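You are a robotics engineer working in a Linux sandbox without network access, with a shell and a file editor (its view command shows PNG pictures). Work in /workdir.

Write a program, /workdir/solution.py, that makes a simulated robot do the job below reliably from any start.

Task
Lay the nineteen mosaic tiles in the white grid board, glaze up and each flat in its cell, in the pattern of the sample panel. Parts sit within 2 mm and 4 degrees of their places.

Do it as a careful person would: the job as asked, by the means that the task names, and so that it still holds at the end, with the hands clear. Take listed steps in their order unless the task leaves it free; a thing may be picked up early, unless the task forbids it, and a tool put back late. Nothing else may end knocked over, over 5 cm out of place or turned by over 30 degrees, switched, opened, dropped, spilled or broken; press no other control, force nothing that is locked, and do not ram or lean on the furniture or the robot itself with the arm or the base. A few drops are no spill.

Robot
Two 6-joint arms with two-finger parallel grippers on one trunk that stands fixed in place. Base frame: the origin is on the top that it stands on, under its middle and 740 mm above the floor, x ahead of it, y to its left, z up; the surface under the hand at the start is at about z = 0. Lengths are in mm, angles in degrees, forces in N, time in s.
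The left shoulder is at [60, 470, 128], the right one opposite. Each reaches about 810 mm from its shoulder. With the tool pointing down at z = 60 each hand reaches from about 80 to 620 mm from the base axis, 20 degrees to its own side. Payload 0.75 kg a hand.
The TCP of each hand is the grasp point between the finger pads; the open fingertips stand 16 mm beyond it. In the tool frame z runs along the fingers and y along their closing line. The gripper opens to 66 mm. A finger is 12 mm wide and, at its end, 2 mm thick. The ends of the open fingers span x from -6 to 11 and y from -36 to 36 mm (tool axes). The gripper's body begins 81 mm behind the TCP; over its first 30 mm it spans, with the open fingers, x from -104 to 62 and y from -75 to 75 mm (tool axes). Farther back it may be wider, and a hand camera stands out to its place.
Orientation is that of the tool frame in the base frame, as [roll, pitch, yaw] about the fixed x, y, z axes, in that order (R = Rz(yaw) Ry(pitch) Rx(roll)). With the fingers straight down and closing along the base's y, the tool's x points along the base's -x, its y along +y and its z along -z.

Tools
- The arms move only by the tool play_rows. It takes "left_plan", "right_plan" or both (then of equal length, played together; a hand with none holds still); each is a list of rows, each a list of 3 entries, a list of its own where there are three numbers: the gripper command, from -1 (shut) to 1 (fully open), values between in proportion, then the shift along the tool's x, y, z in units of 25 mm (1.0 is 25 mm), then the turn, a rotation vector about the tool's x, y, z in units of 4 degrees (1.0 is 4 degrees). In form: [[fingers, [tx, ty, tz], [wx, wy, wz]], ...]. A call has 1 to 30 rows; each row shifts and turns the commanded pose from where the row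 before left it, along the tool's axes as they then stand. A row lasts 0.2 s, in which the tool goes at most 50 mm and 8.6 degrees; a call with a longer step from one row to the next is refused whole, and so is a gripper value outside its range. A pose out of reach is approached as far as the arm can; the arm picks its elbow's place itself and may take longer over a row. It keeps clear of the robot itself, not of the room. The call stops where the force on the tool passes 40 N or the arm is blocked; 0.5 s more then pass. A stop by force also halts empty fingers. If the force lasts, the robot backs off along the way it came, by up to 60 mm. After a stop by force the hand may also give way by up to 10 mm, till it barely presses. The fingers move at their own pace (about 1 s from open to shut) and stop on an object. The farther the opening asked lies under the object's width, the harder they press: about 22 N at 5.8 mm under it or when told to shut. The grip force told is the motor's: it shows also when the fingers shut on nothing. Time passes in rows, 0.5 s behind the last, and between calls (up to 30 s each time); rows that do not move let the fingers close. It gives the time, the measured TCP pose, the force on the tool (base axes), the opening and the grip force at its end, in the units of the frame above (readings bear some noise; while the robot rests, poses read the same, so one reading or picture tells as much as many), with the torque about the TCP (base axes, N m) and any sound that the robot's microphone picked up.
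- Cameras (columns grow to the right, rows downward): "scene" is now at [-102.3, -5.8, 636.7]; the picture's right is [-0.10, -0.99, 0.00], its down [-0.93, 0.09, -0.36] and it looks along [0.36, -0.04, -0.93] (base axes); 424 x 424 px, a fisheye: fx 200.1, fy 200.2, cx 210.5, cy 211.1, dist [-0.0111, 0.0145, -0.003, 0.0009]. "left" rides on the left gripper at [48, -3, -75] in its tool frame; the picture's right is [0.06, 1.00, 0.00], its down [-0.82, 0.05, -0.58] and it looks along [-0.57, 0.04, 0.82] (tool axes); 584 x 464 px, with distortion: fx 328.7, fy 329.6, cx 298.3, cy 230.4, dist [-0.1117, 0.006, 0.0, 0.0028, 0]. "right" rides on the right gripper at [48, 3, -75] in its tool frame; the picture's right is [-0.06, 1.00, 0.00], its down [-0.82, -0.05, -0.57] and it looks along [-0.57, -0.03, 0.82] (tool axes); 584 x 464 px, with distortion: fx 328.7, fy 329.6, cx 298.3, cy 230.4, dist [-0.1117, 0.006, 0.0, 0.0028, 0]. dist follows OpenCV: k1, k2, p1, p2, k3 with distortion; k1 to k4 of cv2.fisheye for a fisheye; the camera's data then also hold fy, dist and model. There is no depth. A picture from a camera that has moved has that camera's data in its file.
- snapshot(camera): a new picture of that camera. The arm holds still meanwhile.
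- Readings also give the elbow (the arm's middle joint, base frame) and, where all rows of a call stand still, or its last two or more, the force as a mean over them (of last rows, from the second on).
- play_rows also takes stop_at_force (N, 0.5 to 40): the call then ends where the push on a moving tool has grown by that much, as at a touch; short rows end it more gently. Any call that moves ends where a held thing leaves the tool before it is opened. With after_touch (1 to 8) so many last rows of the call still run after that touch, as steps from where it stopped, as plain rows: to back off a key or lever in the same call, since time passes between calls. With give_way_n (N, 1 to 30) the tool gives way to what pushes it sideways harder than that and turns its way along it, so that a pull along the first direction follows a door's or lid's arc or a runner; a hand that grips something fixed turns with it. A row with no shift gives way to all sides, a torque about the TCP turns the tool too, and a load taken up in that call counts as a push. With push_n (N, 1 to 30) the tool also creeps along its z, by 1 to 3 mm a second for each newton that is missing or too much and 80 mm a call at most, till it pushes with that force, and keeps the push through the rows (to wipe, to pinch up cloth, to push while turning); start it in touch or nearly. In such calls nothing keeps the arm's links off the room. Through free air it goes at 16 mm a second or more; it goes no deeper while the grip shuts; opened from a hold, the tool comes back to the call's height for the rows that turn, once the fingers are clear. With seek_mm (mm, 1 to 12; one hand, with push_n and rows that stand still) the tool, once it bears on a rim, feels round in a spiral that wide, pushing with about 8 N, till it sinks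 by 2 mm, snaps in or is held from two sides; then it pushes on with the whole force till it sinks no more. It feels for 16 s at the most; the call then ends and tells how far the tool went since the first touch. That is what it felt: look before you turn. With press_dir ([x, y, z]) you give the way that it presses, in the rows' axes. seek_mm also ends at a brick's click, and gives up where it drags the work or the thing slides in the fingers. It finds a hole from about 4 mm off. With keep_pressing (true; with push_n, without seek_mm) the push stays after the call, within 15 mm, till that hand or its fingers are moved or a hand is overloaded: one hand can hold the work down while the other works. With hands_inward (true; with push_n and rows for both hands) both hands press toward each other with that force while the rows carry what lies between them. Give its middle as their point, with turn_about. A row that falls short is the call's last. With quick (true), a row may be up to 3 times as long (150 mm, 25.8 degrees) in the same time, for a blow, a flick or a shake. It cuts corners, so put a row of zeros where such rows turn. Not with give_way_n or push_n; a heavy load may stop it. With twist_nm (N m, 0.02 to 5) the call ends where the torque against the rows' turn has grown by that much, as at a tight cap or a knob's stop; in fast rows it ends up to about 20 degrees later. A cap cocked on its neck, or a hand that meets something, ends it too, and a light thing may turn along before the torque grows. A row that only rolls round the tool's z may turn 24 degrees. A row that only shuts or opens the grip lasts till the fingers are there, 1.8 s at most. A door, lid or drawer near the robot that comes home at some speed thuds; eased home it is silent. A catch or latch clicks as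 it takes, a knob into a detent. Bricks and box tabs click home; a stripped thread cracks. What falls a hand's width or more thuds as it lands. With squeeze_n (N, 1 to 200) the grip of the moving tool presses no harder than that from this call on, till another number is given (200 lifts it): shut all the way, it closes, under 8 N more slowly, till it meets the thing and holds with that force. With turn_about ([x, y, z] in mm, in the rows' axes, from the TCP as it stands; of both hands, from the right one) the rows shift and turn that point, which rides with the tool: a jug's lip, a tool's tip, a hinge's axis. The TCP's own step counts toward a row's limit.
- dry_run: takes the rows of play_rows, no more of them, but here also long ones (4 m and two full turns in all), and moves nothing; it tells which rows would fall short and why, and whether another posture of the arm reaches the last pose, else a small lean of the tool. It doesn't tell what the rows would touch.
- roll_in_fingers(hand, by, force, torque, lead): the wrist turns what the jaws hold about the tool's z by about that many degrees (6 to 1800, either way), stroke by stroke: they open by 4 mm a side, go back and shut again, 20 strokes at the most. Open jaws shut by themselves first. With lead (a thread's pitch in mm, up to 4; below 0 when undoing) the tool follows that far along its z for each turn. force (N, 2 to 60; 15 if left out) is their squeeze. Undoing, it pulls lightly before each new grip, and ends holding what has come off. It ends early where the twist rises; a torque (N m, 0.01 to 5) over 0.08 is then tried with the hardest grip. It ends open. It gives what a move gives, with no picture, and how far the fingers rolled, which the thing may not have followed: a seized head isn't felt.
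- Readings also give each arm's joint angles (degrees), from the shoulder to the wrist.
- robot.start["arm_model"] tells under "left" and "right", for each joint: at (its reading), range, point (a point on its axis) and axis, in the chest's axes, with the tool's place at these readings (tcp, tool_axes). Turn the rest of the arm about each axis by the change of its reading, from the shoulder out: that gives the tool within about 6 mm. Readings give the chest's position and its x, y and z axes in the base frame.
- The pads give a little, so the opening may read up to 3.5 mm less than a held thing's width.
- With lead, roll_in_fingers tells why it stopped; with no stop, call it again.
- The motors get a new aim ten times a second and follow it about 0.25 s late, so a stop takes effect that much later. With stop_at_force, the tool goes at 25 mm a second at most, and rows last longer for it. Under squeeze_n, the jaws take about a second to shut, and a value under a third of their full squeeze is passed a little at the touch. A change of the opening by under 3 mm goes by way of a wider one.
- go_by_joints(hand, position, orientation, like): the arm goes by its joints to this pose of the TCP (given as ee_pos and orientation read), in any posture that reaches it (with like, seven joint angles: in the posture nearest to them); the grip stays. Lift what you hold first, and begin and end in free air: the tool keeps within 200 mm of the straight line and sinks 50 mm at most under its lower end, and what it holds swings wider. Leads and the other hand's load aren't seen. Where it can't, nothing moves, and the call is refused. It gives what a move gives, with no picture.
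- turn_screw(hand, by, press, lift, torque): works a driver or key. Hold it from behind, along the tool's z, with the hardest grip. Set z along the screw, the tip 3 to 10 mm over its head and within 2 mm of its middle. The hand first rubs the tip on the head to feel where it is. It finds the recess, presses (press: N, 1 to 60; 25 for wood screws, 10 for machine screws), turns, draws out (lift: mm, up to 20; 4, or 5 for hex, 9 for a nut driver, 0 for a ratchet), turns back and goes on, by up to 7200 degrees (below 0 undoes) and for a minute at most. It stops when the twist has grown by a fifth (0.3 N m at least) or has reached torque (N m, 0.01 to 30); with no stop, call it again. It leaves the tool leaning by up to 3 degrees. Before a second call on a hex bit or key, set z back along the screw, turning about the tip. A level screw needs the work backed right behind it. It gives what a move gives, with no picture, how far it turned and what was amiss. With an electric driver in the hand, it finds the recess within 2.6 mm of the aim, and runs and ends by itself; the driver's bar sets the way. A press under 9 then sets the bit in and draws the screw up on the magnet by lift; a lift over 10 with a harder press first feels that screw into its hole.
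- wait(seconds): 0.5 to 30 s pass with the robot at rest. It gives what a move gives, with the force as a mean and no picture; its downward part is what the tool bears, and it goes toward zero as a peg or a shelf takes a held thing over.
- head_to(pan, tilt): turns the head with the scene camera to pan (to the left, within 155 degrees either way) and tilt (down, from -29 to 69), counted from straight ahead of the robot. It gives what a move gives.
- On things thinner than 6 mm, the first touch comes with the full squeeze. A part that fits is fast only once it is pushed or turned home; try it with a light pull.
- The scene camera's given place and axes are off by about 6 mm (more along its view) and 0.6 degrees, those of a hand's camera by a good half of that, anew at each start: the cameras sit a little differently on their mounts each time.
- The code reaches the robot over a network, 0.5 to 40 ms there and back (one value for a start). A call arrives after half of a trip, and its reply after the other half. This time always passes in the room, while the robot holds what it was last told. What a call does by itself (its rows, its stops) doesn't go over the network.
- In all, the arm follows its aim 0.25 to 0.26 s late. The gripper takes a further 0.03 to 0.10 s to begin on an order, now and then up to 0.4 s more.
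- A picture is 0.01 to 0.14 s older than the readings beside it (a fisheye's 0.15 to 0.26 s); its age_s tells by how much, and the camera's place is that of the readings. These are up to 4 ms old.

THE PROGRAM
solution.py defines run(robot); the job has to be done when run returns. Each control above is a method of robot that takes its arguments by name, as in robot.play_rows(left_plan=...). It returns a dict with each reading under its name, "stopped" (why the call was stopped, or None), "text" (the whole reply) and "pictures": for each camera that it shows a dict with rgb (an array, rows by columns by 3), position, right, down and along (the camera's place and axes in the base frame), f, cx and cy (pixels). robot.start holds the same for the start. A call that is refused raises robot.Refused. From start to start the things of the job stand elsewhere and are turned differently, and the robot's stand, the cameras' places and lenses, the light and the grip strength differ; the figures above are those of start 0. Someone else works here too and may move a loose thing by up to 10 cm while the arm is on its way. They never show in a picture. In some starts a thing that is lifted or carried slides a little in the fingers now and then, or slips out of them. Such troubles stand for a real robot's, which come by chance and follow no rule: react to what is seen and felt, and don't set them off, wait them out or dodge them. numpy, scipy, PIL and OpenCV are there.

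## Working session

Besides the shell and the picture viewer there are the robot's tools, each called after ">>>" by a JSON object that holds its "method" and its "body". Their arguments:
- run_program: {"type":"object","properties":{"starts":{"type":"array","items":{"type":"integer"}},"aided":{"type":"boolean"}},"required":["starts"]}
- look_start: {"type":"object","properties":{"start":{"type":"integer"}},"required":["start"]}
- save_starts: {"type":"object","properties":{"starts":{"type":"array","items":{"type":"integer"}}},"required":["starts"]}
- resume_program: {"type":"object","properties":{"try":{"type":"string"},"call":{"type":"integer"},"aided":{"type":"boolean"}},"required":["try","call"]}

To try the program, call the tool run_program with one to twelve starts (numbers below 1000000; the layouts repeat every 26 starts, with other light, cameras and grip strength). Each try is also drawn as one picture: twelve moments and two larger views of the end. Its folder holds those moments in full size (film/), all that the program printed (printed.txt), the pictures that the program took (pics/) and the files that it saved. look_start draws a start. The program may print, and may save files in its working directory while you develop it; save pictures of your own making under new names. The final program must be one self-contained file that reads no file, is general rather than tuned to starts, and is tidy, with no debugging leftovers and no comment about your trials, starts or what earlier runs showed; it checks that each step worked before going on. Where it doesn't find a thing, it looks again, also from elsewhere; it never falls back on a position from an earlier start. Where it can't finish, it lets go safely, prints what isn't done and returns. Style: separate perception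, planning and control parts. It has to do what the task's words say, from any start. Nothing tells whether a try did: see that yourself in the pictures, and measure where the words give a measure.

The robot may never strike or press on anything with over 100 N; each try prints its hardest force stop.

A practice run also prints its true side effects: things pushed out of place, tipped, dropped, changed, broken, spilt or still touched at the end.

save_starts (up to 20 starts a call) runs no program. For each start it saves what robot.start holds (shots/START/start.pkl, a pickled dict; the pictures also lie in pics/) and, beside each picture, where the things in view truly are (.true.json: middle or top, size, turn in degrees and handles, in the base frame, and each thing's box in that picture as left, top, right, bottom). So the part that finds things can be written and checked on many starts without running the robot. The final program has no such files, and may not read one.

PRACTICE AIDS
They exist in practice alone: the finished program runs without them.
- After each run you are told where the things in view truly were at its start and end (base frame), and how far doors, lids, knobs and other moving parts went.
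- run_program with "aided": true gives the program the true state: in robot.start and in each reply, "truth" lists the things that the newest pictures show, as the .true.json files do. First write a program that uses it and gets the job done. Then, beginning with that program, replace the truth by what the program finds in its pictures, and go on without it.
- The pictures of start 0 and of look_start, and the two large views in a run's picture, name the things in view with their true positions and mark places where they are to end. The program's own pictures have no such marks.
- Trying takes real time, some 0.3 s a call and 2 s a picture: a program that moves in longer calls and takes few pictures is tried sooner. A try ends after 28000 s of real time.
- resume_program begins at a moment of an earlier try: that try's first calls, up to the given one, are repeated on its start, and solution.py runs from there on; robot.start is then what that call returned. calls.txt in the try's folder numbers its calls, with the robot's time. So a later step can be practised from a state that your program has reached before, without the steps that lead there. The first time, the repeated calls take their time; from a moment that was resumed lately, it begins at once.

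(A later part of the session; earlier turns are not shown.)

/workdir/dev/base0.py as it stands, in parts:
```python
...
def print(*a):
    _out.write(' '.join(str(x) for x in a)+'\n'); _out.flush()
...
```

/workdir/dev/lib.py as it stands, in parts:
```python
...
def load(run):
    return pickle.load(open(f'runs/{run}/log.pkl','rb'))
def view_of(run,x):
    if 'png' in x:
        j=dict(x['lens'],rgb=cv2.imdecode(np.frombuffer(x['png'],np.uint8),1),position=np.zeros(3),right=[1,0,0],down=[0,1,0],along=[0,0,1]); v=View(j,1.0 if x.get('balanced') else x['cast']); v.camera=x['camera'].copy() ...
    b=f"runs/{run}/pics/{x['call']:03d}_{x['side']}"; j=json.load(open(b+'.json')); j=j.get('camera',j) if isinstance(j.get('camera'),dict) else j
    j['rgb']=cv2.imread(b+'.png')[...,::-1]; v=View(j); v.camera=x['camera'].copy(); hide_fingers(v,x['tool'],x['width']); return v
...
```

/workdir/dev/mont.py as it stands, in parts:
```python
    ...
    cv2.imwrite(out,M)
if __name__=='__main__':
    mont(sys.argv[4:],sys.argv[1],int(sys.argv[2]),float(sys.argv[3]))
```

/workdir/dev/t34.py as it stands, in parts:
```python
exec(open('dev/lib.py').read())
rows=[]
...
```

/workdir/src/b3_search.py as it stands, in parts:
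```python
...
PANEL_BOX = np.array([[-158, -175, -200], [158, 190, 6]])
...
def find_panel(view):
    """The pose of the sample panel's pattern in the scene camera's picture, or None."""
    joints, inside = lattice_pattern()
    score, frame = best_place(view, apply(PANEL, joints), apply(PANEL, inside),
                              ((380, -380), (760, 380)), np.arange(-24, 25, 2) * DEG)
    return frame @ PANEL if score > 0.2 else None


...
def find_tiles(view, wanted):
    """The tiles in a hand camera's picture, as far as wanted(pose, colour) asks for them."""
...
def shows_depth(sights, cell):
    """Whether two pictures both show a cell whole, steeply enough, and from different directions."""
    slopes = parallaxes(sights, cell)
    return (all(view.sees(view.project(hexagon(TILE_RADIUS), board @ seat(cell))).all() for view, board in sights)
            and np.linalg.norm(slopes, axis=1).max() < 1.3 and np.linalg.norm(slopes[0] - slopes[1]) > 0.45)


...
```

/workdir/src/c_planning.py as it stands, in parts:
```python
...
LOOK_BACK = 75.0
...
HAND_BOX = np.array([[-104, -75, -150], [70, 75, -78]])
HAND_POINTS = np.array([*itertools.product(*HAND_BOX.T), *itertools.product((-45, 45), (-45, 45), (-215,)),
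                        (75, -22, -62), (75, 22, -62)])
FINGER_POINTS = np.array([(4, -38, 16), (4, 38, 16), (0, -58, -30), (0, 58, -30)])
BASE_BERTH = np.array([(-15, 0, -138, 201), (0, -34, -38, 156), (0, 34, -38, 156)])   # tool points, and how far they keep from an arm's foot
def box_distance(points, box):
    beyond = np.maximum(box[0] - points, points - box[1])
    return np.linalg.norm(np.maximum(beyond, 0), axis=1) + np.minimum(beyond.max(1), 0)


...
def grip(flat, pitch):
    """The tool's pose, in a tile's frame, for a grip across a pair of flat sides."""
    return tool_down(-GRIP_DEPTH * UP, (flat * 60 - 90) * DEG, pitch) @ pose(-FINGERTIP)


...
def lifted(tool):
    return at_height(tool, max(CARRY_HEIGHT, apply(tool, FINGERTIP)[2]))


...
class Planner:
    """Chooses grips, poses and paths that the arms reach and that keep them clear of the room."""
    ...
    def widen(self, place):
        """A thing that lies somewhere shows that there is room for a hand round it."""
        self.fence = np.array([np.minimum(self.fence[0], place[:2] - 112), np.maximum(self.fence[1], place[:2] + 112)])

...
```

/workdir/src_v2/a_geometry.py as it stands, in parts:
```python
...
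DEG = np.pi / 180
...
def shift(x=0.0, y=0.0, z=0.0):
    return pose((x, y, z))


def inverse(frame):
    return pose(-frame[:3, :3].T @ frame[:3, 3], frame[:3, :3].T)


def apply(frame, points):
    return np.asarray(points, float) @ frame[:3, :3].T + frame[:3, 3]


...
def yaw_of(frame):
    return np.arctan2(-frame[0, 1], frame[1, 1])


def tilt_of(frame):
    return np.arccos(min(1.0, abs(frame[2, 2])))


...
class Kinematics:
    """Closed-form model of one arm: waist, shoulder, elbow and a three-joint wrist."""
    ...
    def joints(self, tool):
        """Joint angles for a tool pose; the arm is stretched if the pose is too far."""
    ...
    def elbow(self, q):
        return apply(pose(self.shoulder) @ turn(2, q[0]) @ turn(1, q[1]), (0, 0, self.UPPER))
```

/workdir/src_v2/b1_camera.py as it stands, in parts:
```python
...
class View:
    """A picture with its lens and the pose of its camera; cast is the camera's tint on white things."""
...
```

>>> {"method": "run_program", "body": {"starts": [0,2,4,5,6,7,8,9,11,12,13,20], "aided": true}}

```text
start 0: the program ran to its end; ended at 2085 s after 1299 calls; force stops 0; side effects: none; picture: runs/013_start0/film.png
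truly, at the start (base frame, mm): grid board middle [363.0, 96.0, 10.0], turned -90.0 degrees; mosaic tile middle [450.0, -285.0, 20.0], turned 26.0 degrees; mosaic tile middle [274.0, 511.0, 20.0], turned -168.0 degrees; mosaic tile middle [556.0, 303.0, 5.0], turned -69.0 degrees; mosaic tile middle [554.0, -252.0, 20.0], turned -143.0 degrees; mosaic tile middle [336.0, 413.0, 20.0], turned 125.0 degrees; mosaic tile middle [372.0, 287.0, 20.0], turned -94.0 degrees; mosaic tile middle [290.0, -226.0, 20.0], turned -149.0 degrees; mosaic tile middle [419.0, -381.0, 14.0], turned -134.0 degrees; mosaic tile middle [544.0, -139.0, 20.0], turned -98.0 degrees; mosaic tile middle [191.0, 350.0, 5.0], turned -136.0 degrees; mosaic tile middle [247.0, -123.0, 20.0], turned -176.0 degrees; mosaic tile middle [624.0, -150.0, 5.0], turned -161.0 degrees; mosaic tile middle [193.0, -259.0, 5.0], turned -139.0 degrees; mosaic tile middle [363.0, 546.0, 20.0], turned 60.0 degrees; mosaic tile middle [303.0, -403.0, 5.0], turned -36.0 degrees
truly, at the end (base frame, mm): grid board middle [363.0, 96.0, 10.0], turned -90.0 degrees; mosaic tile middle [363.0, -14.0, 21.0], turned 30.0 degrees; mosaic tile middle [411.0, 179.0, 21.0], turned 150.0 degrees; mosaic tile middle [267.0, 151.0, 21.0], turned -150.0 degrees; mosaic tile middle [267.0, 96.0, 21.0], turned -30.0 degrees; mosaic tile middle [411.0, 123.0, 21.0], turned 90.0 degrees; mosaic tile middle [411.0, 69.0, 21.0], turned 150.0 degrees; mosaic tile middle [459.0, 95.0, 21.0], turned 30.0 degrees; mosaic tile middle [459.0, 40.0, 21.0], turned 30.0 degrees; mosaic tile middle [315.0, 68.0, 21.0], turned 30.0 degrees; mosaic tile middle [364.0, 96.0, 21.0], turned -90.0 degrees; mosaic tile middle [315.0, 124.0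, 21.0], turned -150.0 degrees; mosaic tile middle [459.0, 152.0, 21.0], turned -149.0 degrees; mosaic tile middle [315.0, 13.0, 21.0], turned 150.0 degrees; mosaic tile middle [363.0, 41.0, 21.0], turned 90.0 degrees; mosaic tile middle [363.0, 152.0, 21.0], turned 90.0 degrees
All 19 tiles lie flat in their cells.

start 2: the program ran to its end; ended at 1838 s after 1057 calls; force stops 0; side effects: none; picture: runs/013_start2/film.png
truly, at the start (base frame, mm): grid board middle [319.0, 104.0, 10.0], turned -2.0 degrees; mosaic tile middle [216.0, -299.0, 15.0], turned -122.0 degrees; mosaic tile middle [521.0, 312.0, 14.0], turned -60.0 degrees; mosaic tile middle [394.0, -135.0, 20.0], turned -54.0 degrees; mosaic tile middle [283.0, 331.0, 20.0], turned -93.0 degrees; mosaic tile middle [365.0, -233.0, 20.0], turned -147.0 degrees; mosaic tile middle [359.0, -381.0, 5.0], turned 50.0 degrees; mosaic tile middle [283.0, 418.0, 20.0], turned -96.0 degrees; mosaic tile middle [199.0, -134.0, 5.0], turned 112.0 degrees; mosaic tile middle [194.0, 521.0, 5.0], turned 164.0 degrees; mosaic tile middle [549.0, -119.0, 20.0], turned 165.0 degrees; mosaic tile middle [283.0, -115.0, 20.0], turned 84.0 degrees; mosaic tile middle [564.0, -239.0, 20.0], turned -165.0 degrees; mosaic tile middle [272.0, -399.0, 5.0], turned 1.0 degrees; mosaic tile middle [382.0, 320.0, 20.0], turned 71.0 degrees; mosaic tile middle [639.0, -139.0, 5.0], turned -39.0 degrees
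truly, at the end (base frame, mm): grid board middle [319.0, 104.0, 10.0], turned -2.0 degrees; mosaic tile middle [260.0, 10.0, 21.0], turned -62.0 degrees; mosaic tile middle [322.0, 199.0, 21.0], turned -62.0 degrees; mosaic tile middle [377.0, 198.0, 21.0], turned 178.0 degrees; mosaic tile middle [235.0, 59.0, 21.0], turned 58.0 degrees; mosaic tile middle [293.0, 153.0, 21.0], turned -2.0 degrees; mosaic tile middle [264.0, 105.0, 21.0], turned 58.0 degrees; mosaic tile middle [400.0, 54.0, 21.0], turned 118.0 degrees; mosaic tile middle [208.0, 108.0, 21.0], turned -121.0 degrees; mosaic tile middle [348.0, 151.0, 21.0], turned 178.0 degrees; mosaic tile middle [319.0, 104.0, 21.0], turned -62.0 degrees; mosaic tile middle [345.0, 55.0, 21.0], turned 58.0 degrees; mosaic tile middle [429.0, 101.0, 21.0], turned 117.0 degrees; mosaic tile middle [403.0, 150.0, 21.0], turned 118.0 degrees; mosaic tile middle [289.0, 57.0, 21.0], turned 178.0 degrees; mosaic tile middle [374.0, 103.0, 21.0], turned -2.0 degrees
Gave up: no tile can be brought to an open cell.
Not done: 1 tiles aren't laid, 0 aren't checked.

start 4: the program ran to its end; ended at 1215 s after 862 calls; force stops 0; side effects: none; picture: runs/013_start4/film.png
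truly, at the start (base frame, mm): grid board middle [295.0, 75.0, 10.0], turned 176.0 degrees; mosaic tile middle [253.0, -411.0, 16.0], turned -3.0 degrees; mosaic tile middle [555.0, 420.0, 5.0], turned 171.0 degrees; mosaic tile middle [494.0, 331.0, 20.0], turned 153.0 degrees; mosaic tile middle [446.0, -399.0, 14.0], turned 63.0 degrees; mosaic tile middle [281.0, 329.0, 20.0], turned 80.0 degrees; mosaic tile middle [394.0, 491.0, 20.0], turned -91.0 degrees; mosaic tile middle [278.0, -261.0, 20.0], turned -91.0 degrees; mosaic tile middle [459.0, -298.0, 20.0], turned 69.0 degrees; mosaic tile middle [197.0, 308.0, 5.0], turned -93.0 degrees; mosaic tile middle [488.0, -175.0, 20.0], turned -52.0 degrees; mosaic tile middle [502.0, 594.0, 5.0], turned 174.0 degrees; mosaic tile middle [149.0, -198.0, 20.0], turned 107.0 degrees; mosaic tile middle [353.0, -388.0, 20.0], turned -80.0 degrees; mosaic tile middle [352.0, -253.0, 20.0], turned -168.0 degrees; mosaic tile middle [377.0, 585.0, 5.0], turned -179.0 degrees
truly, at the end (base frame, mm): grid board middle [295.0, 75.0, 10.0], turned 176.0 degrees; mosaic tile middle [233.0, -17.0, 21.0], turned 56.0 degrees; mosaic tile middle [302.0, 171.0, 21.0], turned -124.0 degrees; mosaic tile middle [247.0, 174.0, 21.0], turned -3.0 degrees; mosaic tile middle [209.0, 33.0, 21.0], turned -124.0 degrees; mosaic tile middle [240.0, 79.0, 21.0], turned -4.0 degrees; mosaic tile middle [326.0, 121.0, 21.0], turned 176.0 degrees; mosaic tile middle [380.0, 117.0, 21.0], turned -64.0 degrees; mosaic tile middle [405.0, 68.0, 21.0], turned 57.0 degrees; mosaic tile middle [350.0, 71.0, 21.0], turned -64.0 degrees; mosaic tile middle [295.0, 75.0, 21.0], turned -124.0 degrees; mosaic tile middle [264.0, 29.0, 21.0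], turned 115.0 degrees; mosaic tile middle [184.0, 83.0, 21.0], turned 116.0 degrees; mosaic tile middle [216.0, 128.0, 21.0], turned 56.0 degrees; mosaic tile middle [319.0, 25.0, 21.0], turned 176.0 degrees; mosaic tile middle [270.0, 124.0, 21.0], turned 115.0 degrees
Gave up: no tile can be brought to an open cell.
Not done: 1 tiles aren't laid, 0 aren't checked.

start 5: the program ran to its end; ended at 1359 s after 958 calls; force stops 0; side effects: none; picture: runs/013_start5/film.png
truly, at the start (base frame, mm): grid board middle [321.0, 35.0, 10.0], turned -94.0 degrees; mosaic tile middle [284.0, -447.0, 20.0], turned 25.0 degrees; mosaic tile middle [194.0, 503.0, 5.0], turned -121.0 degrees; mosaic tile middle [489.0, 270.0, 20.0], turned 5.0 degrees; mosaic tile middle [301.0, -314.0, 20.0], turned -180.0 degrees; mosaic tile middle [410.0, 322.0, 20.0], turned 4.0 degrees; mosaic tile middle [529.0, 403.0, 5.0], turned -75.0 degrees; mosaic tile middle [391.0, -420.0, 20.0], turned 63.0 degrees; mosaic tile middle [559.0, -367.0, 20.0], turned 93.0 degrees; mosaic tile middle [234.0, 345.0, 20.0], turned -98.0 degrees; mosaic tile middle [607.0, -241.0, 15.0], turned 125.0 degrees; mosaic tile middle [585.0, 310.0, 5.0], turned 93.0 degrees; mosaic tile middle [286.0, -233.0, 20.0], turned -92.0 degrees; mosaic tile middle [533.0, -452.0, 15.0], turned -116.0 degrees; mosaic tile middle [206.0, -279.0, 5.0], turned 160.0 degrees; mosaic tile middle [333.0, 532.0, 5.0], turned -89.0 degrees
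truly, at the end (base frame, mm): grid board middle [321.0, 36.0, 10.0], turned -94.0 degrees; mosaic tile middle [413.0, -26.0, 21.0], turned 146.0 degrees; mosaic tile middle [363.0, -50.0, 21.0], turned 26.0 degrees; mosaic tile middle [229.0, 96.0, 21.0], turned 26.0 degrees; mosaic tile middle [225.0, 42.0, 21.0], turned 146.0 degrees; mosaic tile middle [275.0, 66.0, 21.0], turned -153.0 degrees; mosaic tile middle [367.0, 5.0, 21.0], turned -154.0 degrees; mosaic tile middle [267.0, -44.0, 21.0], turned 26.0 degrees; mosaic tile middle [314.0, -74.0, 21.0], turned -94.0 degrees; mosaic tile middle [325.0, 91.0, 21.0], turned -154.0 degrees; mosaic tile middle [321.0, 35.0, 21.0], turned 86.0 degrees; mosaic tile middle [370.0, 61.0, 21.0], turned 26.0 degrees; mosaic tile middle [222.0, -13.0, 21.0], turned -154.0 degrees; mosaic tile middle [374.0, 115.0, 21.0], turned 26.0 degrees; mosaic tile middle [272.0, 12.0, 21.0], turned -154.0 degrees; mosaic tile middle [317.0, -20.0, 21.0], turned -94.0 degrees
All 19 tiles lie flat in their cells.

start 6: the program ran to its end; ended at 1293 s after 838 calls; force stops 0; side effects: none; picture: runs/013_start6/film.png
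truly, at the start (base frame, mm): grid board middle [363.0, 96.0, 10.0], turned -90.0 degrees; mosaic tile middle [283.0, -313.0, 20.0], turned -100.0 degrees; mosaic tile middle [448.0, 584.0, 5.0], turned 89.0 degrees; mosaic tile middle [547.0, 338.0, 5.0], turned -160.0 degrees; mosaic tile middle [370.0, -139.0, 20.0], turned -97.0 degrees; mosaic tile middle [523.0, 526.0, 14.0], turned 0.0 degrees; mosaic tile middle [318.0, 306.0, 20.0], turned 85.0 degrees; mosaic tile middle [198.0, -318.0, 5.0], turned 92.0 degrees; mosaic tile middle [275.0, -111.0, 20.0], turned 45.0 degrees; mosaic tile middle [268.0, 603.0, 5.0], turned 115.0 degrees; mosaic tile middle [509.0, -359.0, 20.0], turned -147.0 degrees; mosaic tile middle [422.0, 296.0, 20.0], turned 28.0 degrees; mosaic tile middle [468.0, -142.0, 20.0], turned -167.0 degrees; mosaic tile middle [311.0, -398.0, 5.0], turned -69.0 degrees; mosaic tile middle [639.0, -163.0, 5.0], turned 55.0 degrees; mosaic tile middle [199.0, 452.0, 5.0], turned -50.0 degrees
truly, at the end (base frame, mm): grid board middle [363.0, 96.0, 10.0], turned -90.0 degrees; mosaic tile middle [363.0, -15.0, 21.0], turned -90.0 degrees; mosaic tile middle [411.0, 179.0, 21.0], turned 150.0 degrees; mosaic tile middle [459.0, 152.0, 21.0], turned -90.0 degrees; mosaic tile middle [267.0, 97.0, 21.0], turned 30.0 degrees; mosaic tile middle [315.0, 69.0, 21.0], turned 150.0 degrees; mosaic tile middle [315.0, 124.0, 21.0], turned 149.0 degrees; mosaic tile middle [411.0, 13.0, 21.0], turned 31.0 degrees; mosaic tile middle [267.0, 151.0, 21.0], turned -90.0 degrees; mosaic tile middle [363.0, 151.0, 21.0], turned 90.0 degrees; mosaic tile middle [363.0, 97.0, 21.0], turned 30.0 degrees; mosaic tile middle [410.0, 124.0, 21.0], turned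 -90.0 degrees; mosaic tile middle [268.0, 40.0, 21.0], turned -150.0 degrees; mosaic tile middle [315.0, 14.0, 21.0], turned -150.0 degrees; mosaic tile middle [410.0, 69.0, 21.0], turned 89.0 degrees; mosaic tile middle [363.0, 41.0, 21.0], turned -150.0 degrees
All 19 tiles lie flat in their cells.

start 7: the program ran to its end; ended at 1429 s after 976 calls; force stops 0; side effects: none; picture: runs/013_start7/film.png
truly, at the start (base frame, mm): grid board middle [337.0, 96.0, 10.0], turned -92.0 degrees; mosaic tile middle [283.0, -313.0, 20.0], turned -100.0 degrees; mosaic tile middle [193.0, 507.0, 5.0], turned 45.0 degrees; mosaic tile middle [593.0, 320.0, 5.0], turned -172.0 degrees; mosaic tile middle [356.0, -113.0, 20.0], turned -53.0 degrees; mosaic tile middle [362.0, 524.0, 20.0], turned 13.0 degrees; mosaic tile middle [208.0, 331.0, 5.0], turned 114.0 degrees; mosaic tile middle [411.0, -234.0, 20.0], turned -117.0 degrees; mosaic tile middle [214.0, -136.0, 14.0], turned 126.0 degrees; mosaic tile middle [323.0, 377.0, 20.0], turned 121.0 degrees; mosaic tile middle [584.0, -170.0, 20.0], turned -17.0 degrees; mosaic tile middle [545.0, 442.0, 5.0], turned -179.0 degrees; mosaic tile middle [264.0, -406.0, 5.0], turned -59.0 degrees; mosaic tile middle [414.0, -328.0, 20.0], turned 58.0 degrees; mosaic tile middle [541.0, -266.0, 20.0], turned -124.0 degrees; mosaic tile middle [277.0, 562.0, 16.0], turned 90.0 degrees
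truly, at the end (base frame, mm): grid board middle [337.0, 96.0, 10.0], turned -92.0 degrees; mosaic tile middle [435.0, 147.0, 21.0], turned 28.0 degrees; mosaic tile middle [382.0, 11.0, 21.0], turned 87.0 degrees; mosaic tile middle [244.0, 155.0, 21.0], turned 88.0 degrees; mosaic tile middle [388.0, 178.0, 21.0], turned 148.0 degrees; mosaic tile middle [339.0, 151.0, 21.0], turned -33.0 degrees; mosaic tile middle [288.0, 70.0, 21.0], turned 28.0 degrees; mosaic tile middle [241.0, 100.0, 21.0], turned -92.0 degrees; mosaic tile middle [431.0, 38.0, 21.0], turned 28.0 degrees; mosaic tile middle [386.0, 123.0, 21.0], turned 88.0 degrees; mosaic tile middle [337.0, 96.0, 21.0], turned 28.0 degrees; mosaic tile middle [290.0, 126.0, 21.0], turned 28.0 degrees; mosaic tile middle [239.0, 45.0, 21.0], turned 28.0 degrees; mosaic tile middle [433.0, 93.0, 21.0], turned 28.0 degrees; mosaic tile middle [384.0, 67.0, 21.0], turned -153.0 degrees; mosaic tile middle [335.0, 42.0, 21.0], turned 28.0 degrees
All 19 tiles lie flat in their cells.

start 8: the program ran to its end; ended at 1258 s after 827 calls; force stops 0; side effects: none; picture: runs/013_start8/film.png
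truly, at the start (base frame, mm): grid board middle [288.0, 37.0, 10.0], turned 97.0 degrees; mosaic tile middle [307.0, -278.0, 20.0], turned -104.0 degrees; mosaic tile middle [464.0, 551.0, 5.0], turned -27.0 degrees; mosaic tile middle [576.0, 252.0, 5.0], turned -129.0 degrees; mosaic tile middle [545.0, -377.0, 20.0], turned -170.0 degrees; mosaic tile middle [370.0, 368.0, 20.0], turned -88.0 degrees; mosaic tile middle [215.0, 284.0, 14.0], turned -123.0 degrees; mosaic tile middle [452.0, -455.0, 5.0], turned 147.0 degrees; mosaic tile middle [429.0, -269.0, 20.0], turned -177.0 degrees; mosaic tile middle [284.0, 437.0, 20.0], turned 75.0 degrees; mosaic tile middle [621.0, -248.0, 5.0], turned -20.0 degrees; mosaic tile middle [352.0, 263.0, 20.0], turned -59.0 degrees; mosaic tile middle [186.0, -272.0, 5.0], turned -106.0 degrees; mosaic tile middle [457.0, -363.0, 20.0], turned -96.0 degrees; mosaic tile middle [533.0, -261.0, 20.0], turned 180.0 degrees; mosaic tile middle [198.0, 407.0, 5.0], turned 168.0 degrees
truly, at the end (base frame, mm): grid board middle [288.0, 37.0, 10.0], turned 97.0 degrees; mosaic tile middle [187.0, 81.0, 21.0], turned -143.0 degrees; mosaic tile middle [327.0, 125.0, 21.0], turned -83.0 degrees; mosaic tile middle [275.0, 147.0, 21.0], turned 36.0 degrees; mosaic tile middle [193.0, 26.0, 21.0], turned 156.0 degrees; mosaic tile middle [333.0, 70.0, 21.0], turned -23.0 degrees; mosaic tile middle [338.0, 15.0, 21.0], turned 157.0 degrees; mosaic tile middle [345.0, -40.0, 21.0], turned -143.0 degrees; mosaic tile middle [376.0, 103.0, 21.0], turned 36.0 degrees; mosaic tile middle [282.0, 92.0, 21.0], turned -24.0 degrees; mosaic tile middle [288.0, 38.0, 21.0], turned 37.0 degrees; mosaic tile middle [237.0, 59.0,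 21.0], turned -83.0 degrees; mosaic tile middle [389.0, -7.0, 21.0], turned 157.0 degrees; mosaic tile middle [231.0, 115.0, 21.0], turned -23.0 degrees; mosaic tile middle [243.0, 4.0, 21.0], turned -83.0 degrees; mosaic tile middle [294.0, -18.0, 21.0], turned -143.0 degrees
All 19 tiles lie flat in their cells.

start 9: the program ran to its end; ended at 1364 s after 878 calls; force stops 0; side effects: none; picture: runs/013_start9/film.png
truly, at the start (base frame, mm): grid board middle [363.0, 96.0, 10.0], turned -90.0 degrees; mosaic tile middle [222.0, -164.0, 5.0], turned -13.0 degrees; mosaic tile middle [471.0, 333.0, 20.0], turned 86.0 degrees; mosaic tile middle [188.0, -336.0, 5.0], turned 159.0 degrees; mosaic tile middle [256.0, 601.0, 5.0], turned -109.0 degrees; mosaic tile middle [285.0, 416.0, 20.0], turned -84.0 degrees; mosaic tile middle [574.0, -338.0, 20.0], turned 6.0 degrees; mosaic tile middle [327.0, -141.0, 20.0], turned 66.0 degrees; mosaic tile middle [202.0, 409.0, 5.0], turned -4.0 degrees; mosaic tile middle [397.0, -301.0, 20.0], turned -157.0 degrees; mosaic tile middle [366.0, 315.0, 20.0], turned -39.0 degrees; mosaic tile middle [350.0, -403.0, 5.0], turned -126.0 degrees; mosaic tile middle [441.0, -402.0, 5.0], turned 162.0 degrees; mosaic tile middle [441.0, -168.0, 20.0], turned 8.0 degrees; mosaic tile middle [258.0, 488.0, 20.0], turned -81.0 degrees; mosaic tile middle [530.0, -134.0, 20.0], turned 167.0 degrees
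truly, at the end (base frame, mm): grid board middle [363.0, 96.0, 10.0], turned -90.0 degrees; mosaic tile middle [268.0, 151.0, 21.0], turned -30.0 degrees; mosaic tile middle [315.0, 179.0, 21.0], turned -90.0 degrees; mosaic tile middle [363.0, 206.0, 21.0], turned 150.0 degrees; mosaic tile middle [315.0, 13.0, 21.0], turned 90.0 degrees; mosaic tile middle [411.0, 69.0, 21.0], turned 150.0 degrees; mosaic tile middle [411.0, 124.0, 21.0], turned -31.0 degrees; mosaic tile middle [458.0, 96.0, 21.0], turned -31.0 degrees; mosaic tile middle [458.0, 152.0, 21.0], turned -90.0 degrees; mosaic tile middle [363.0, 41.0, 21.0], turned -29.0 degrees; mosaic tile middle [363.0, 95.0, 21.0], turned -30.0 degrees; mosaic tile middle [315.0, 124.0, 21.0], turned -29.0 degrees; mosaic tile middle [459.0, 41.0, 21.0], turned 91.0 degrees; mosaic tile middle [268.0, 96.0, 21.0], turned -150.0 degrees; mosaic tile middle [315.0, 69.0, 21.0], turned -90.0 degrees; mosaic tile middle [363.0, 151.0, 21.0], turned -150.0 degrees
Gave up: no tile can be brought to an open cell.
Not done: 2 tiles aren't laid, 0 aren't checked.

start 11: the program ran to its end; ended at 1251 s after 879 calls; force stops 0; side effects: none; picture: runs/013_start11/film.png
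truly, at the start (base frame, mm): grid board middle [363.0, -4.0, 10.0], turned -90.0 degrees; mosaic tile middle [378.0, -505.0, 5.0], turned -163.0 degrees; mosaic tile middle [560.0, 334.0, 5.0], turned 147.0 degrees; mosaic tile middle [355.0, 387.0, 20.0], turned 163.0 degrees; mosaic tile middle [412.0, -232.0, 20.0], turned 35.0 degrees; mosaic tile middle [515.0, 438.0, 16.0], turned 88.0 degrees; mosaic tile middle [246.0, 230.0, 20.0], turned 151.0 degrees; mosaic tile middle [443.0, -329.0, 20.0], turned 158.0 degrees; mosaic tile middle [550.0, -307.0, 20.0], turned -73.0 degrees; mosaic tile middle [270.0, 487.0, 5.0], turned -145.0 degrees; mosaic tile middle [552.0, -397.0, 20.0], turned -13.0 degrees; mosaic tile middle [368.0, 215.0, 20.0], turned -84.0 degrees; mosaic tile middle [191.0, -397.0, 5.0], turned 40.0 degrees; mosaic tile middle [461.0, -475.0, 15.0], turned 5.0 degrees; mosaic tile middle [587.0, -215.0, 20.0], turned 93.0 degrees; mosaic tile middle [437.0, 405.0, 20.0], turned -168.0 degrees
truly, at the end (base frame, mm): grid board middle [363.0, -4.0, 10.0], turned -90.0 degrees; mosaic tile middle [458.0, -59.0, 21.0], turned -151.0 degrees; mosaic tile middle [411.0, 80.0, 21.0], turned 30.0 degrees; mosaic tile middle [363.0, 107.0, 21.0], turned 150.0 degrees; mosaic tile middle [459.0, -4.0, 21.0], turned 30.0 degrees; mosaic tile middle [315.0, -31.0, 21.0], turned 30.0 degrees; mosaic tile middle [315.0, 24.0, 21.0], turned 150.0 degrees; mosaic tile middle [268.0, -3.0, 21.0], turned 150.0 degrees; mosaic tile middle [267.0, -59.0, 21.0], turned -30.0 degrees; mosaic tile middle [411.0, 23.0, 21.0], turned -90.0 degrees; mosaic tile middle [364.0, -3.0, 21.0], turned -90.0 degrees; mosaic tile middle [411.0, -32.0, 21.0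], turned -150.0 degrees; mosaic tile middle [363.0, -113.0, 21.0], turned 90.0 degrees; mosaic tile middle [410.0, -86.0, 21.0], turned -30.0 degrees; mosaic tile middle [363.0, -58.0, 21.0], turned -90.0 degrees; mosaic tile middle [364.0, 52.0, 21.0], turned 90.0 degrees
All 19 tiles lie flat in their cells.

start 12: the program ran to its end; ended at 1336 s after 854 calls; force stops 0; side effects: none; picture: runs/013_start12/film.png
truly, at the start (base frame, mm): grid board middle [333.0, 99.0, 10.0], turned -95.0 degrees; mosaic tile middle [405.0, -411.0, 5.0], turned 88.0 degrees; mosaic tile middle [483.0, 475.0, 20.0], turned -169.0 degrees; mosaic tile middle [395.0, 332.0, 20.0], turned 162.0 degrees; mosaic tile middle [258.0, -304.0, 20.0], turned 93.0 degrees; mosaic tile middle [304.0, 600.0, 5.0], turned 121.0 degrees; mosaic tile middle [395.0, 502.0, 20.0], turned 47.0 degrees; mosaic tile middle [601.0, -182.0, 14.0], turned 167.0 degrees; mosaic tile middle [330.0, -391.0, 16.0], turned -176.0 degrees; mosaic tile middle [192.0, 317.0, 5.0], turned -1.0 degrees; mosaic tile middle [481.0, -152.0, 20.0], turned -39.0 degrees; mosaic tile middle [524.0, 564.0, 13.0], turned -26.0 degrees; mosaic tile middle [243.0, -388.0, 15.0], turned -101.0 degrees; mosaic tile middle [438.0, -337.0, 20.0], turned -99.0 degrees; mosaic tile middle [384.0, -161.0, 20.0], turned -55.0 degrees; mosaic tile middle [406.0, 592.0, 5.0], turned 40.0 degrees
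truly, at the end (base frame, mm): grid board middle [333.0, 99.0, 10.0], turned -95.0 degrees; mosaic tile middle [232.0, 53.0, 21.0], turned 84.0 degrees; mosaic tile middle [293.0, 186.0, 21.0], turned 145.0 degrees; mosaic tile middle [344.0, 209.0, 21.0], turned -154.0 degrees; mosaic tile middle [238.0, 108.0, 21.0], turned 24.0 degrees; mosaic tile middle [378.0, 67.0, 21.0], turned 85.0 degrees; mosaic tile middle [338.0, 154.0, 21.0], turned -34.0 degrees; mosaic tile middle [278.0, 21.0, 21.0], turned -155.0 degrees; mosaic tile middle [424.0, 35.0, 21.0], turned -35.0 degrees; mosaic tile middle [384.0, 122.0, 21.0], turned -35.0 degrees; mosaic tile middle [333.0, 98.0, 21.0], turned -95.0 degrees; mosaic tile middle [288.0, 130.0, 21.0], turned 25.0 degrees; mosaic tile middle [323.0, -11.0, 21.0], turned -36.0 degrees; mosaic tile middle [429.0, 89.0, 21.0], turned -155.0 degrees; mosaic tile middle [283.0, 76.0, 21.0], turned -35.0 degrees; mosaic tile middle [328.0, 43.0, 21.0], turned 24.0 degrees
All 19 tiles lie flat in their cells.

start 13: the program ran to its end; ended at 1269 s after 902 calls; force stops 0; side effects: none; picture: runs/013_start13/film.png
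truly, at the start (base frame, mm): grid board middle [336.0, 93.0, 10.0], turned -92.0 degrees; mosaic tile middle [441.0, -389.0, 16.0], turned -53.0 degrees; mosaic tile middle [553.0, 329.0, 5.0], turned -153.0 degrees; mosaic tile middle [192.0, -296.0, 5.0], turned -53.0 degrees; mosaic tile middle [208.0, 348.0, 13.0], turned -96.0 degrees; mosaic tile middle [283.0, 331.0, 20.0], turned -93.0 degrees; mosaic tile middle [402.0, -123.0, 20.0], turned -38.0 degrees; mosaic tile middle [594.0, -250.0, 20.0], turned 134.0 degrees; mosaic tile middle [191.0, 506.0, 5.0], turned 150.0 degrees; mosaic tile middle [627.0, -168.0, 20.0], turned 91.0 degrees; mosaic tile middle [299.0, -115.0, 20.0], turned 93.0 degrees; mosaic tile middle [227.0, -391.0, 5.0], turned -92.0 degrees; mosaic tile middle [503.0, -248.0, 20.0], turned -99.0 degrees; mosaic tile middle [411.0, -274.0, 20.0], turned 39.0 degrees; mosaic tile middle [561.0, 438.0, 5.0], turned 149.0 degrees; mosaic tile middle [561.0, -363.0, 20.0], turned -49.0 degrees
truly, at the end (base frame, mm): grid board middle [337.0, 93.0, 10.0], turned -92.0 degrees; mosaic tile middle [333.0, -17.0, 21.0], turned -152.0 degrees; mosaic tile middle [387.0, 174.0, 21.0], turned 149.0 degrees; mosaic tile middle [243.0, 152.0, 21.0], turned 88.0 degrees; mosaic tile middle [382.0, 9.0, 21.0], turned -153.0 degrees; mosaic tile middle [288.0, 67.0, 21.0], turned -152.0 degrees; mosaic tile middle [290.0, 123.0, 21.0], turned 148.0 degrees; mosaic tile middle [241.0, 97.0, 21.0], turned 88.0 degrees; mosaic tile middle [430.0, 34.0, 21.0], turned -152.0 degrees; mosaic tile middle [191.0, 506.0, 5.0], turned 150.0 degrees; mosaic tile middle [337.0, 94.0, 21.0], turned 148.0 degrees; mosaic tile middle [338.0, 149.0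, 21.0], turned -32.0 degrees; mosaic tile middle [434.0, 145.0, 21.0], turned 88.0 degrees; mosaic tile middle [286.0, 12.0, 21.0], turned 28.0 degrees; mosaic tile middle [383.0, 65.0, 21.0], turned -32.0 degrees; mosaic tile middle [386.0, 120.0, 21.0], turned -152.0 degrees
Gave up: no tile can be brought to an open cell.
Not done: 1 tiles aren't laid, 0 aren't checked.

start 20: the program ran to its end; ended at 1459 s after 1010 calls; force stops 1, the hardest at 48 N; side effects: none; picture: runs/013_start20/film.png
truly, at the start (base frame, mm): grid board middle [253.0, 114.0, 10.0], turned 175.0 degrees; mosaic tile middle [273.0, -286.0, 20.0], turned -94.0 degrees; mosaic tile middle [459.0, 379.0, 20.0], turned -17.0 degrees; mosaic tile middle [231.0, -130.0, 19.0], turned -102.0 degrees; mosaic tile middle [553.0, 525.0, 5.0], turned 6.0 degrees; mosaic tile middle [334.0, 337.0, 20.0], turned 121.0 degrees; mosaic tile middle [375.0, -285.0, 20.0], turned -8.0 degrees; mosaic tile middle [273.0, -400.0, 5.0], turned -178.0 degrees; mosaic tile middle [565.0, -218.0, 20.0], turned 176.0 degrees; mosaic tile middle [204.0, -211.0, 5.0], turned 179.0 degrees; mosaic tile middle [453.0, -345.0, 20.0], turned 177.0 degrees; mosaic tile middle [487.0, -247.0, 20.0], turned -67.0 degrees; mosaic tile middle [241.0, 474.0, 20.0], turned 122.0 degrees; mosaic tile middle [449.0, -130.0, 20.0], turned -58.0 degrees; mosaic tile middle [187.0, 312.0, 5.0], turned 92.0 degrees; mosaic tile middle [332.0, -138.0, 20.0], turned 144.0 degrees
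truly, at the end (base frame, mm): grid board middle [252.0, 116.0, 10.0], turned 174.0 degrees; mosaic tile middle [298.0, 16.0, 21.0], turned -65.0 degrees; mosaic tile middle [242.0, 20.0, 21.0], turned 114.0 degrees; mosaic tile middle [207.0, 217.0, 21.0], turned 175.0 degrees; mosaic tile middle [175.0, 172.0, 21.0], turned 54.0 degrees; mosaic tile middle [230.0, 167.0, 21.0], turned 174.0 degrees; mosaic tile middle [197.0, 122.0, 21.0], turned 174.0 degrees; mosaic tile middle [165.0, 77.0, 21.0], turned 114.0 degrees; mosaic tile middle [362.0, 105.0, 21.0], turned -6.0 degrees; mosaic tile middle [275.0, 66.0, 21.0], turned -125.0 degrees; mosaic tile middle [252.0, 115.0, 21.0], turned 114.0 degrees; mosaic tile middle [307.0, 111.0, 21.0], turned 174.0 degrees; mosaic tile middle [187.0, 27.0, 21.0], turned -66.0 degrees; mosaic tile middle [330.0, 59.0, 21.0], turned 114.0 degrees; mosaic tile middle [220.0, 71.0, 21.0], turned -66.0 degrees; mosaic tile middle [284.0, 160.0, 21.0], turned 114.0 degrees
All 19 tiles lie flat in their cells.
```

```bash
cd /workdir && cat > dev/sum.sh <<'EOF'
#!/bin/bash
# setbacks per try
for d in runs/$1_start*; do echo "== ${d#runs/} $(grep -E '^\[[0-9]+\] END' $d/out.txt) nudges $(grep -c NUDGED $d/out.txt) relays $(grep -c 'cell None' $d/out.txt) searches $(grep -c searched $d/out.txt)"
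grep -E '^\[[0-9]+\] (SETBACK|REFUSED|CRASH)' $d/out.txt | sed -E 's/^\[([0-9]+)\] (SETBACK )?/\1 /' | awk '{c=$1; $1=""; k=substr($0,1,90); if(!(k in a)) o[n++]=k; a[k]=a[k]" "c} END{for(i=0;i<n;i++) print "   " o[i] ":" a[o[i]]}'; done
EOF
chmod +x dev/sum.sh; dev/sum.sh 013
```

```text
== 013_start0 [1299] END 19 2122 s real 395 s cpu nudges 6 relays 1 searches 4
    the fingers don't get down beside a tile: 714 729 747 763 970 988 1006 1024 1039 1055 1071
    no clear way for the left arm: 859
    no clear way for the right arm: 949
    lay: a tile doesn't come to rest over its place: 1149
== 013_start11 [879] END 19 1535 s real 217 s cpu nudges 3 relays 0 searches 1
    lay: a tile doesn't come to rest over its place: 420 554
== 013_start12 [854] END 19 1541 s real 198 s cpu nudges 4 relays 3 searches 1
    a tile can't be made out from close by: 340
    a tile is no longer where it was: 628
== 013_start13 [902] END 18 1598 s real 210 s cpu nudges 2 relays 1 searches 3
    lay: the left arm was stopped: stopped in row 25 (left hand): the held thing left the too: 202
    the left arm was stopped: stopped in row 25 (left hand): the held thing left the tool; th: 202
    lay: a tile doesn't come to rest over its place: 258 769
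    lay: a tile can't be laid the way it is held: 351 352
    lay: the right arm was stopped: stopped in row 8 (right hand): the held thing left the to: 698
    the right arm was stopped: stopped in row 8 (right hand): the held thing left the tool; t: 698
    no tile can be brought to an open cell: 876 896 900
== 013_start2 [1057] END 18 2028 s real 358 s cpu nudges 1 relays 1 searches 7
    lay: the board can't be made out from the hand: 334 343 357 584 598 608
    the board can't be made out from the hand: 357 608
    lay: the board is no longer where it was: 854
    no clear way for the right arm: 904 916 916
    a tile is no longer where it was: 910 916
    no tile can be brought to an open cell: 1006 1045 1053 1055
== 013_start20 [1010] END 19 1671 s real 181 s cpu nudges 4 relays 1 searches 2
    lay: a tile doesn't come to rest over its place: 206 688
    a tile doesn't lie flat in its cell: 353
    the fingers don't get down beside a tile: 364 580 923
    lay: a tile can't be laid the way it is held: 561 562 563
    a tile can't be laid the way it is held: 563
    the left arm was stopped: stopped in row 3 (left hand): the force on the tool passed its : 760
    no tile can be brought to an open cell: 894
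== 013_start4 [862] END 18 1414 s real 168 s cpu nudges 2 relays 2 searches 3
    a tile is no longer where it was: 58
    lay: the left arm was stopped: stopped in row 9 (left hand): the held thing left the tool: 221
    the left arm was stopped: stopped in row 9 (left hand): the held thing left the tool; the: 221
    lay: a tile doesn't come to rest over its place: 647
    no tile can be brought to an open cell: 852 858 860
== 013_start5 [958] END 19 1581 s real 187 s cpu nudges 3 relays 1 searches 1
    lay: a tile doesn't come to rest over its place: 427 640 889
    lay: the board is no longer where it was: 569
== 013_start6 [838] END 19 1451 s real 171 s cpu nudges 1 relays 1 searches 2
    a tile can't be made out from close by: 81
    a tile is no longer where it was: 120 712
    the fingers don't get down beside a tile: 180
    a tile doesn't lie flat in its cell: 682
== 013_start7 [976] END 19 1617 s real 210 s cpu nudges 1 relays 2 searches 1
    lay: a tile can't be laid the way it is held: 183 184 185 790 791 792 809 810 811 829 830 831
    a tile can't be laid the way it is held: 185 792 811 831
    lay: the left arm was stopped: stopped in row 7 (left hand): the held thing left the tool: 285
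    the left arm was stopped: stopped in row 7 (left hand): the held thing left the tool; the: 285
    lay: a tile doesn't come to rest over its place: 387
    lay: the right arm was stopped: stopped in row 13 (right hand): the held thing left the t: 645
    the right arm was stopped: stopped in row 13 (right hand): the held thing left the tool; : 645
== 013_start8 [827] END 19 1499 s real 196 s cpu nudges 3 relays 2 searches 3
    a tile can't be made out from close by: 159
    a tile is no longer where it was: 605
    no tile can be brought to an open cell: 731
== 013_start9 [878] END 17 1575 s real 191 s cpu nudges 4 relays 4 searches 4
    a tile can't be made out from close by: 56
    the fingers don't get down beside a tile: 162
    a tile is no longer where it was: 211
    lay: the left arm was stopped: stopped in row 16 (left hand): the held thing left the too: 625
    the left arm was stopped: stopped in row 16 (left hand): the held thing left the tool; th: 625
    no tile can be brought to an open cell: 842 862 876
```

```bash
cd /workdir && for s in 4 9 13 2; do echo == $s; grep -E '^\[[0-9]+\] (MOVE|SETBACK|  searched)' runs/013_start$s/out.txt | cut -c1-110 | tail -9; done; grep -E '^\[(8[4-9].|90.)\]   tile' runs/013_start13/out.txt | head -5;  grep -E '^\[(8[4-9].|90.)\]   tile' runs/013_start4/out.txt | head -5;  grep -E '^\[(8[4-9].|90.)\]   tile' runs/013_start9/out.txt | head -8; grep -E '^\[(10..)\]   tile' runs/013_start2/out.txt | head -5
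```

```text
== 4
[666] MOVE 14 right white [ 343.3 -251.6   21.8] tilt 0 pitch 0 cell 5 cost 1.3
[750] MOVE 15 right blue [ 100.8 -341.     3. ] tilt 0 pitch 20 cell 1 cost 15.4
[784] MOVE 16 right green [ 244.6 -413.3   16.2] tilt 24 pitch 10 cell 11 cost 3.6
[820] MOVE 17 left green [186.3 404.    6.4] tilt 0 pitch 20 cell 2 cost 8.0
[852] SETBACK no tile can be brought to an open cell
[858]   searched 1 {}
[858] SETBACK no tile can be brought to an open cell
[860]   searched 1 {}
[860] SETBACK no tile can be brought to an open cell
== 9
[710] MOVE 13 left green [253.9 -24.6  24.9] tilt 1 pitch 10 cell 7 cost 1.4
[738] MOVE 14 left white [195.4 409.2  10.5] tilt 1 pitch 10 cell 4 cost 2.6
[763] MOVE 15 right blue [ 531.5 -126.7   19.1] tilt 1 pitch 20 cell 3 cost 3.2
[817] MOVE 16 right blue [ 186.7 -333.6    7.3] tilt 0 pitch -10 cell 1 cost 6.2
[842] SETBACK no tile can be brought to an open cell
[862]   searched 2 {}
[862] SETBACK no tile can be brought to an open cell
[876]   searched 2 {}
[876] SETBACK no tile can be brought to an open cell
== 13
[783] MOVE 16 right blue [ 194.9 -291.8   10.5] tilt 0 pitch -10 cell 3 cost 4.4
[831] MOVE 17 right green [ 448.2 -387.4   18.1] tilt 25 pitch 10 cell 0 cost 1.9
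[876] SETBACK no tile can be brought to an open cell
[894]   searched 1 {}
[894] MOVE 18 left white [192.4 508.8  19. ] tilt 0 pitch 20 cell 4 cost 12.4
[896] SETBACK no tile can be brought to an open cell
[898]   searched 1 {}
[898] MOVE 18 left white [192.5 508.6  19.7] tilt 1 pitch 20 cell 4 cost 5.3
[900] SETBACK no tile can be brought to an open cell
== 2
[985] MOVE 16 right blue [ 276.4 -397.1    5.4] tilt 1 pitch 0 cell 6 cost 1.1
[1006] SETBACK no tile can be brought to an open cell
[1014]   searched 2 {}
[1014] MOVE 17 right green [ 215.4 -297.8   16.8] tilt 24 pitch 10 cell 11 cost 2.5
[1045] SETBACK no tile can be brought to an open cell
[1053]   searched 1 {}
[1053] SETBACK no tile can be brought to an open cell
[1055]   searched 1 {}
[1055] SETBACK no tile can be brought to an open cell
[894]   tile white [192.4 508.8  19. ] 0 d 336 err [1.3 2.8 8.7] true tilt 0
[896]   tile white [187.3 508.2  10.4] 0 d 172 err [-3.7  2.2  0.1] true tilt 0
[898]   tile white [192.5 508.6  19.7] 1 d 335 err [1.4 2.6 9.5] true tilt 0
[900]   tile white [187.6 508.7  10.5] 0 d 174 err [-3.4  2.7  0.2] true tilt 0
[858]   tile blue [184.1 511.    6.2] 0 d 351 err [-62.9 337.  -20.1] true tilt 0
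[860]   tile blue [184.  510.6   6.1] 0 d 351 err [-63.1 336.6 -20.1] true tilt 0
[848]   tile green [ 626.3 -205.3   16.9] 23 d 395 err [ 165.2 -246.4   -8.9] true tilt 0
[852]   tile green [ 626.2 -203.6   17.4] 23 d 462 err [ 165.2 -244.7   -8.4] true tilt 0
[858]   tile green [ 627.1 -207.    17.4] 23 d 365 err [ 166.  -248.    -8.4] true tilt 0
[862]   tile green [602.6 298.1   9.1] 0 d 428 err [144.6 146.1 -17.1] true tilt 0
[864]   tile green [601.5 298.5  10.5] 0 d 464 err [143.4 146.5 -15.8] true tilt 0
[876]   tile green [ 627.1 -204.8   15.6] 23 d 396 err [ 166.1 -245.8  -10.2] true tilt 0
[1010]   tile green [ 215.4 -297.8   16.8] 24 d 330 err [ 1.5  1.2 -3. ] true tilt 24
[1014]   tile green [ 642.6 -130.7    4.8] 0 d 398 err [ 242.6 -184.7  -21.5] true tilt 0
[1016]   tile green [ 216.7 -298.8   16.8] 22 d 164 err [ 2.6  0.3 -3. ] true tilt 24
[1053]   tile green [ 642.  -129.6    4.8] 0 d 417 err [ 242.  -183.6  -21.5] true tilt 0
[1055]   tile green [ 641.1 -128.7    5. ] 0 d 451 err [ 241.1 -182.7  -21.2] true tilt 0
```

```bash
cd /workdir && for s in 4 9 13 2 0 20 8; do grep -h 'sample' runs/013_start$s/out.txt | cut -c1-120; done; cat > dev/t36.py <<'EOF'
exec(open('dev/lib.py').read())
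K={'left':Kinematics((60,470,128)),'right':Kinematics((60,-470,128))}
def terms(P,kin,tool):
    q=kin.joints(tool); hand=apply(tool,HAND_POINTS); points=np.r_[hand,apply(tool,FINGER_POINTS)]; elbow,foot=kin.elbow(q)[:2],np.r_[kin.shoulder[:2],18]
    lw=np.minimum(q-kin.LOW,kin.HIGH-q)/DEG
    T=dict(table=hand[:,2].min()-32,foot=(np.linalg.norm(apply(tool,BASE_BERTH[:,:3])-foot,axis=1)-BASE_BERTH[:,3]).min(),fence=np.min([points[:,:2]-P.fence[0],P.fence[1]-points[:,:2]]),elbow=np.min([elbow-P.fence[0],P.fence[1]-elbow])-40,panel=box_distance(apply(inverse(P.panel),points),PANEL_BOX).min(),posts=(box_distance(apply(inverse(tool),P.posts[:,:3]),HAND_BOX)-P.posts[:,3]).min())
    for j in range(6): T[f'j{j+1}']=lw[j]
    return T
def report(P,side,frame,pitches=range(-50,51,10),n=8):
    R=[]
    for flat in range(6):
        for p in pitches:
            tool=frame@grip(flat,p*DEG); TT=[terms(P,K[side],t) for t in (tool,tool@shift(z=-LOOK_BACK),lifted(tool))]
            bad={f'{k}{"gBL"[i]}':round(v) for i,T in enumerate(TT) for k,v in T.items() if v<3}
            R.append((-sum(min(v,0) for v in bad.values()),flat,p,round(yaw_of(tool)/DEG),bad))
    for r in sorted(R,key=lambda r:r[0])[:n]: print('  ',r[1:])
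if __name__=='__main__':
  for run,side,target in (('013_start13','left',(187,509)),('013_start4','left',(184,511)),('013_start9','right',(627,-205)),('013_start9','left',(602,298)),('013_start2','right',(642,-130))):
    L=load(run); sv=[l for l in open(f'runs/{run}/out.txt') if 'sample' in l][0]
    pic=pickle.load(open(f"shots/{run.split('start')[1]}/start.pkl",'rb'))['pictures']['scene']; panel=find_panel(View(pic))
    P=Planner(K,panel); best=None
    for x in L['looks'][::-1]:
        if np.linalg.norm(x['camera'][:2,3]-target)<400 and x['opening']>60:
            v=view_of(run,x); T=find_tiles(v,lambda f,c:np.linalg.norm(f[:2,3]-target)<25)
            if T: best=T[0]; break
    P.widen(best.place); print(run,side,best.place,round(yaw_of(best.frame)/DEG),round(tilt_of(best.frame)/DEG),'panel',panel[:3,3],round(np.arctan2(panel[1,0],panel[0,0])/DEG+90),x['call']); report(P,side,best.frame,n=5)
EOF
python3 dev/t36.py
```

```text
[4]   sample gbgbwwbgwowgbwwbgbg [295.  76.  16.] 176.0 [572. 100. 146.]
[4]   sample gbgbwwbgwowgbwwbgbg [364. 100.  16.] 90.0 [584. 100. 146.]
[4]   sample gbgbwwbgwowgbwwbgbg [334.  91.  16.] 88.0 [596.  85. 146.]
[4]   sample gbgbwwbgwowgbwwbgbg [319. 112.  16.] 178.0 [614. 103. 146.]
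[4]   sample gbgbwwbgwowgbwwbgbg [361.  91.  16.] 90.0 [590.  91. 146.]
[4]   sample gbgbwwbgwowgbwwbgbg [241. 115.  16.] 176.0 [581. 151. 146.]
[4]   sample gbgbwwbgwowgbwwbgbg [301.  40.  16.] 96.0 [611.  40. 146.]
013_start13 left [187.59 508.73  10.51] -29 0 panel [689. 121. 146.] 4 900
   (2, 20, 1, {'footg': -1})
   (2, 30, 1, {'tableg': -2})
   (2, 10, 1, {'footg': -9})
   (5, -30, -179, {'footg': -1, 'j6g': -8, 'j6B': -7, 'j6L': -7})
   (2, 40, 1, {'tableg': -27})
013_start4 left [183.96 510.59   6.12] 9 0 panel [575. 100. 146.] -4 860
   (1, 20, -21, {'footg': -19, 'postsg': 3, 'postsL': 3})
   (1, 30, -21, {'tableg': -6, 'footg': -13})
   (4, -40, 159, {'tableg': -19, 'footg': -12, 'j6g': -3, 'j6B': -2, 'j6L': 0})
   (1, 40, -21, {'tableg': -31, 'footg': -7})
   (4, -30, 159, {'tableg': -1, 'footg': -19, 'postsg': -14, 'j6g': 0, 'j6B': 1, 'postsL': -11})
013_start9 right [ 627.01 -204.84   15.71] -10 23 panel [416. 115. 146.] -2 876
   (2, -50, 17, {})
   (2, -40, 17, {})
   (5, 40, -163, {'j6g': -9, 'j6B': -9, 'j6L': -8})
   (5, 50, -163, {'tableg': -1, 'j6g': -9, 'j6B': -9, 'j6L': -8})
   (5, 30, -163, {'j6g': -9, 'j6B': -8, 'j3L': -4, 'j6L': -8})
013_start9 left [601.44 298.52  10.46] 15 1 panel [416. 115. 146.] -2 864
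   (3, 30, 105, {'tableg': -1, 'panelg': 0, 'panelL': 0})
   (3, 40, 105, {'tableg': -26})
   (0, -50, -75, {'tableg': -32})
   (0, -40, -75, {'tableg': -14, 'panelg': -12, 'panelL': -12})
   (3, 20, 105, {'panelg': -19, 'panelL': -19})
013_start2 right [ 641.19 -128.66    4.97] 23 0 panel [608. 160. 146.] -4 1055
   (2, -30, 53, {'tableg': -1})
   (5, 30, -127, {'tableg': -6})
   (4, 30, 173, {'tableg': -6, 'j3L': -3})
   (1, -40, -7, {'tableg': -19})
   (1, -30, -7, {'tableg': -1, 'j2g': 2, 'j3g': 1, 'j2L': -1, 'j3L': -17})
```

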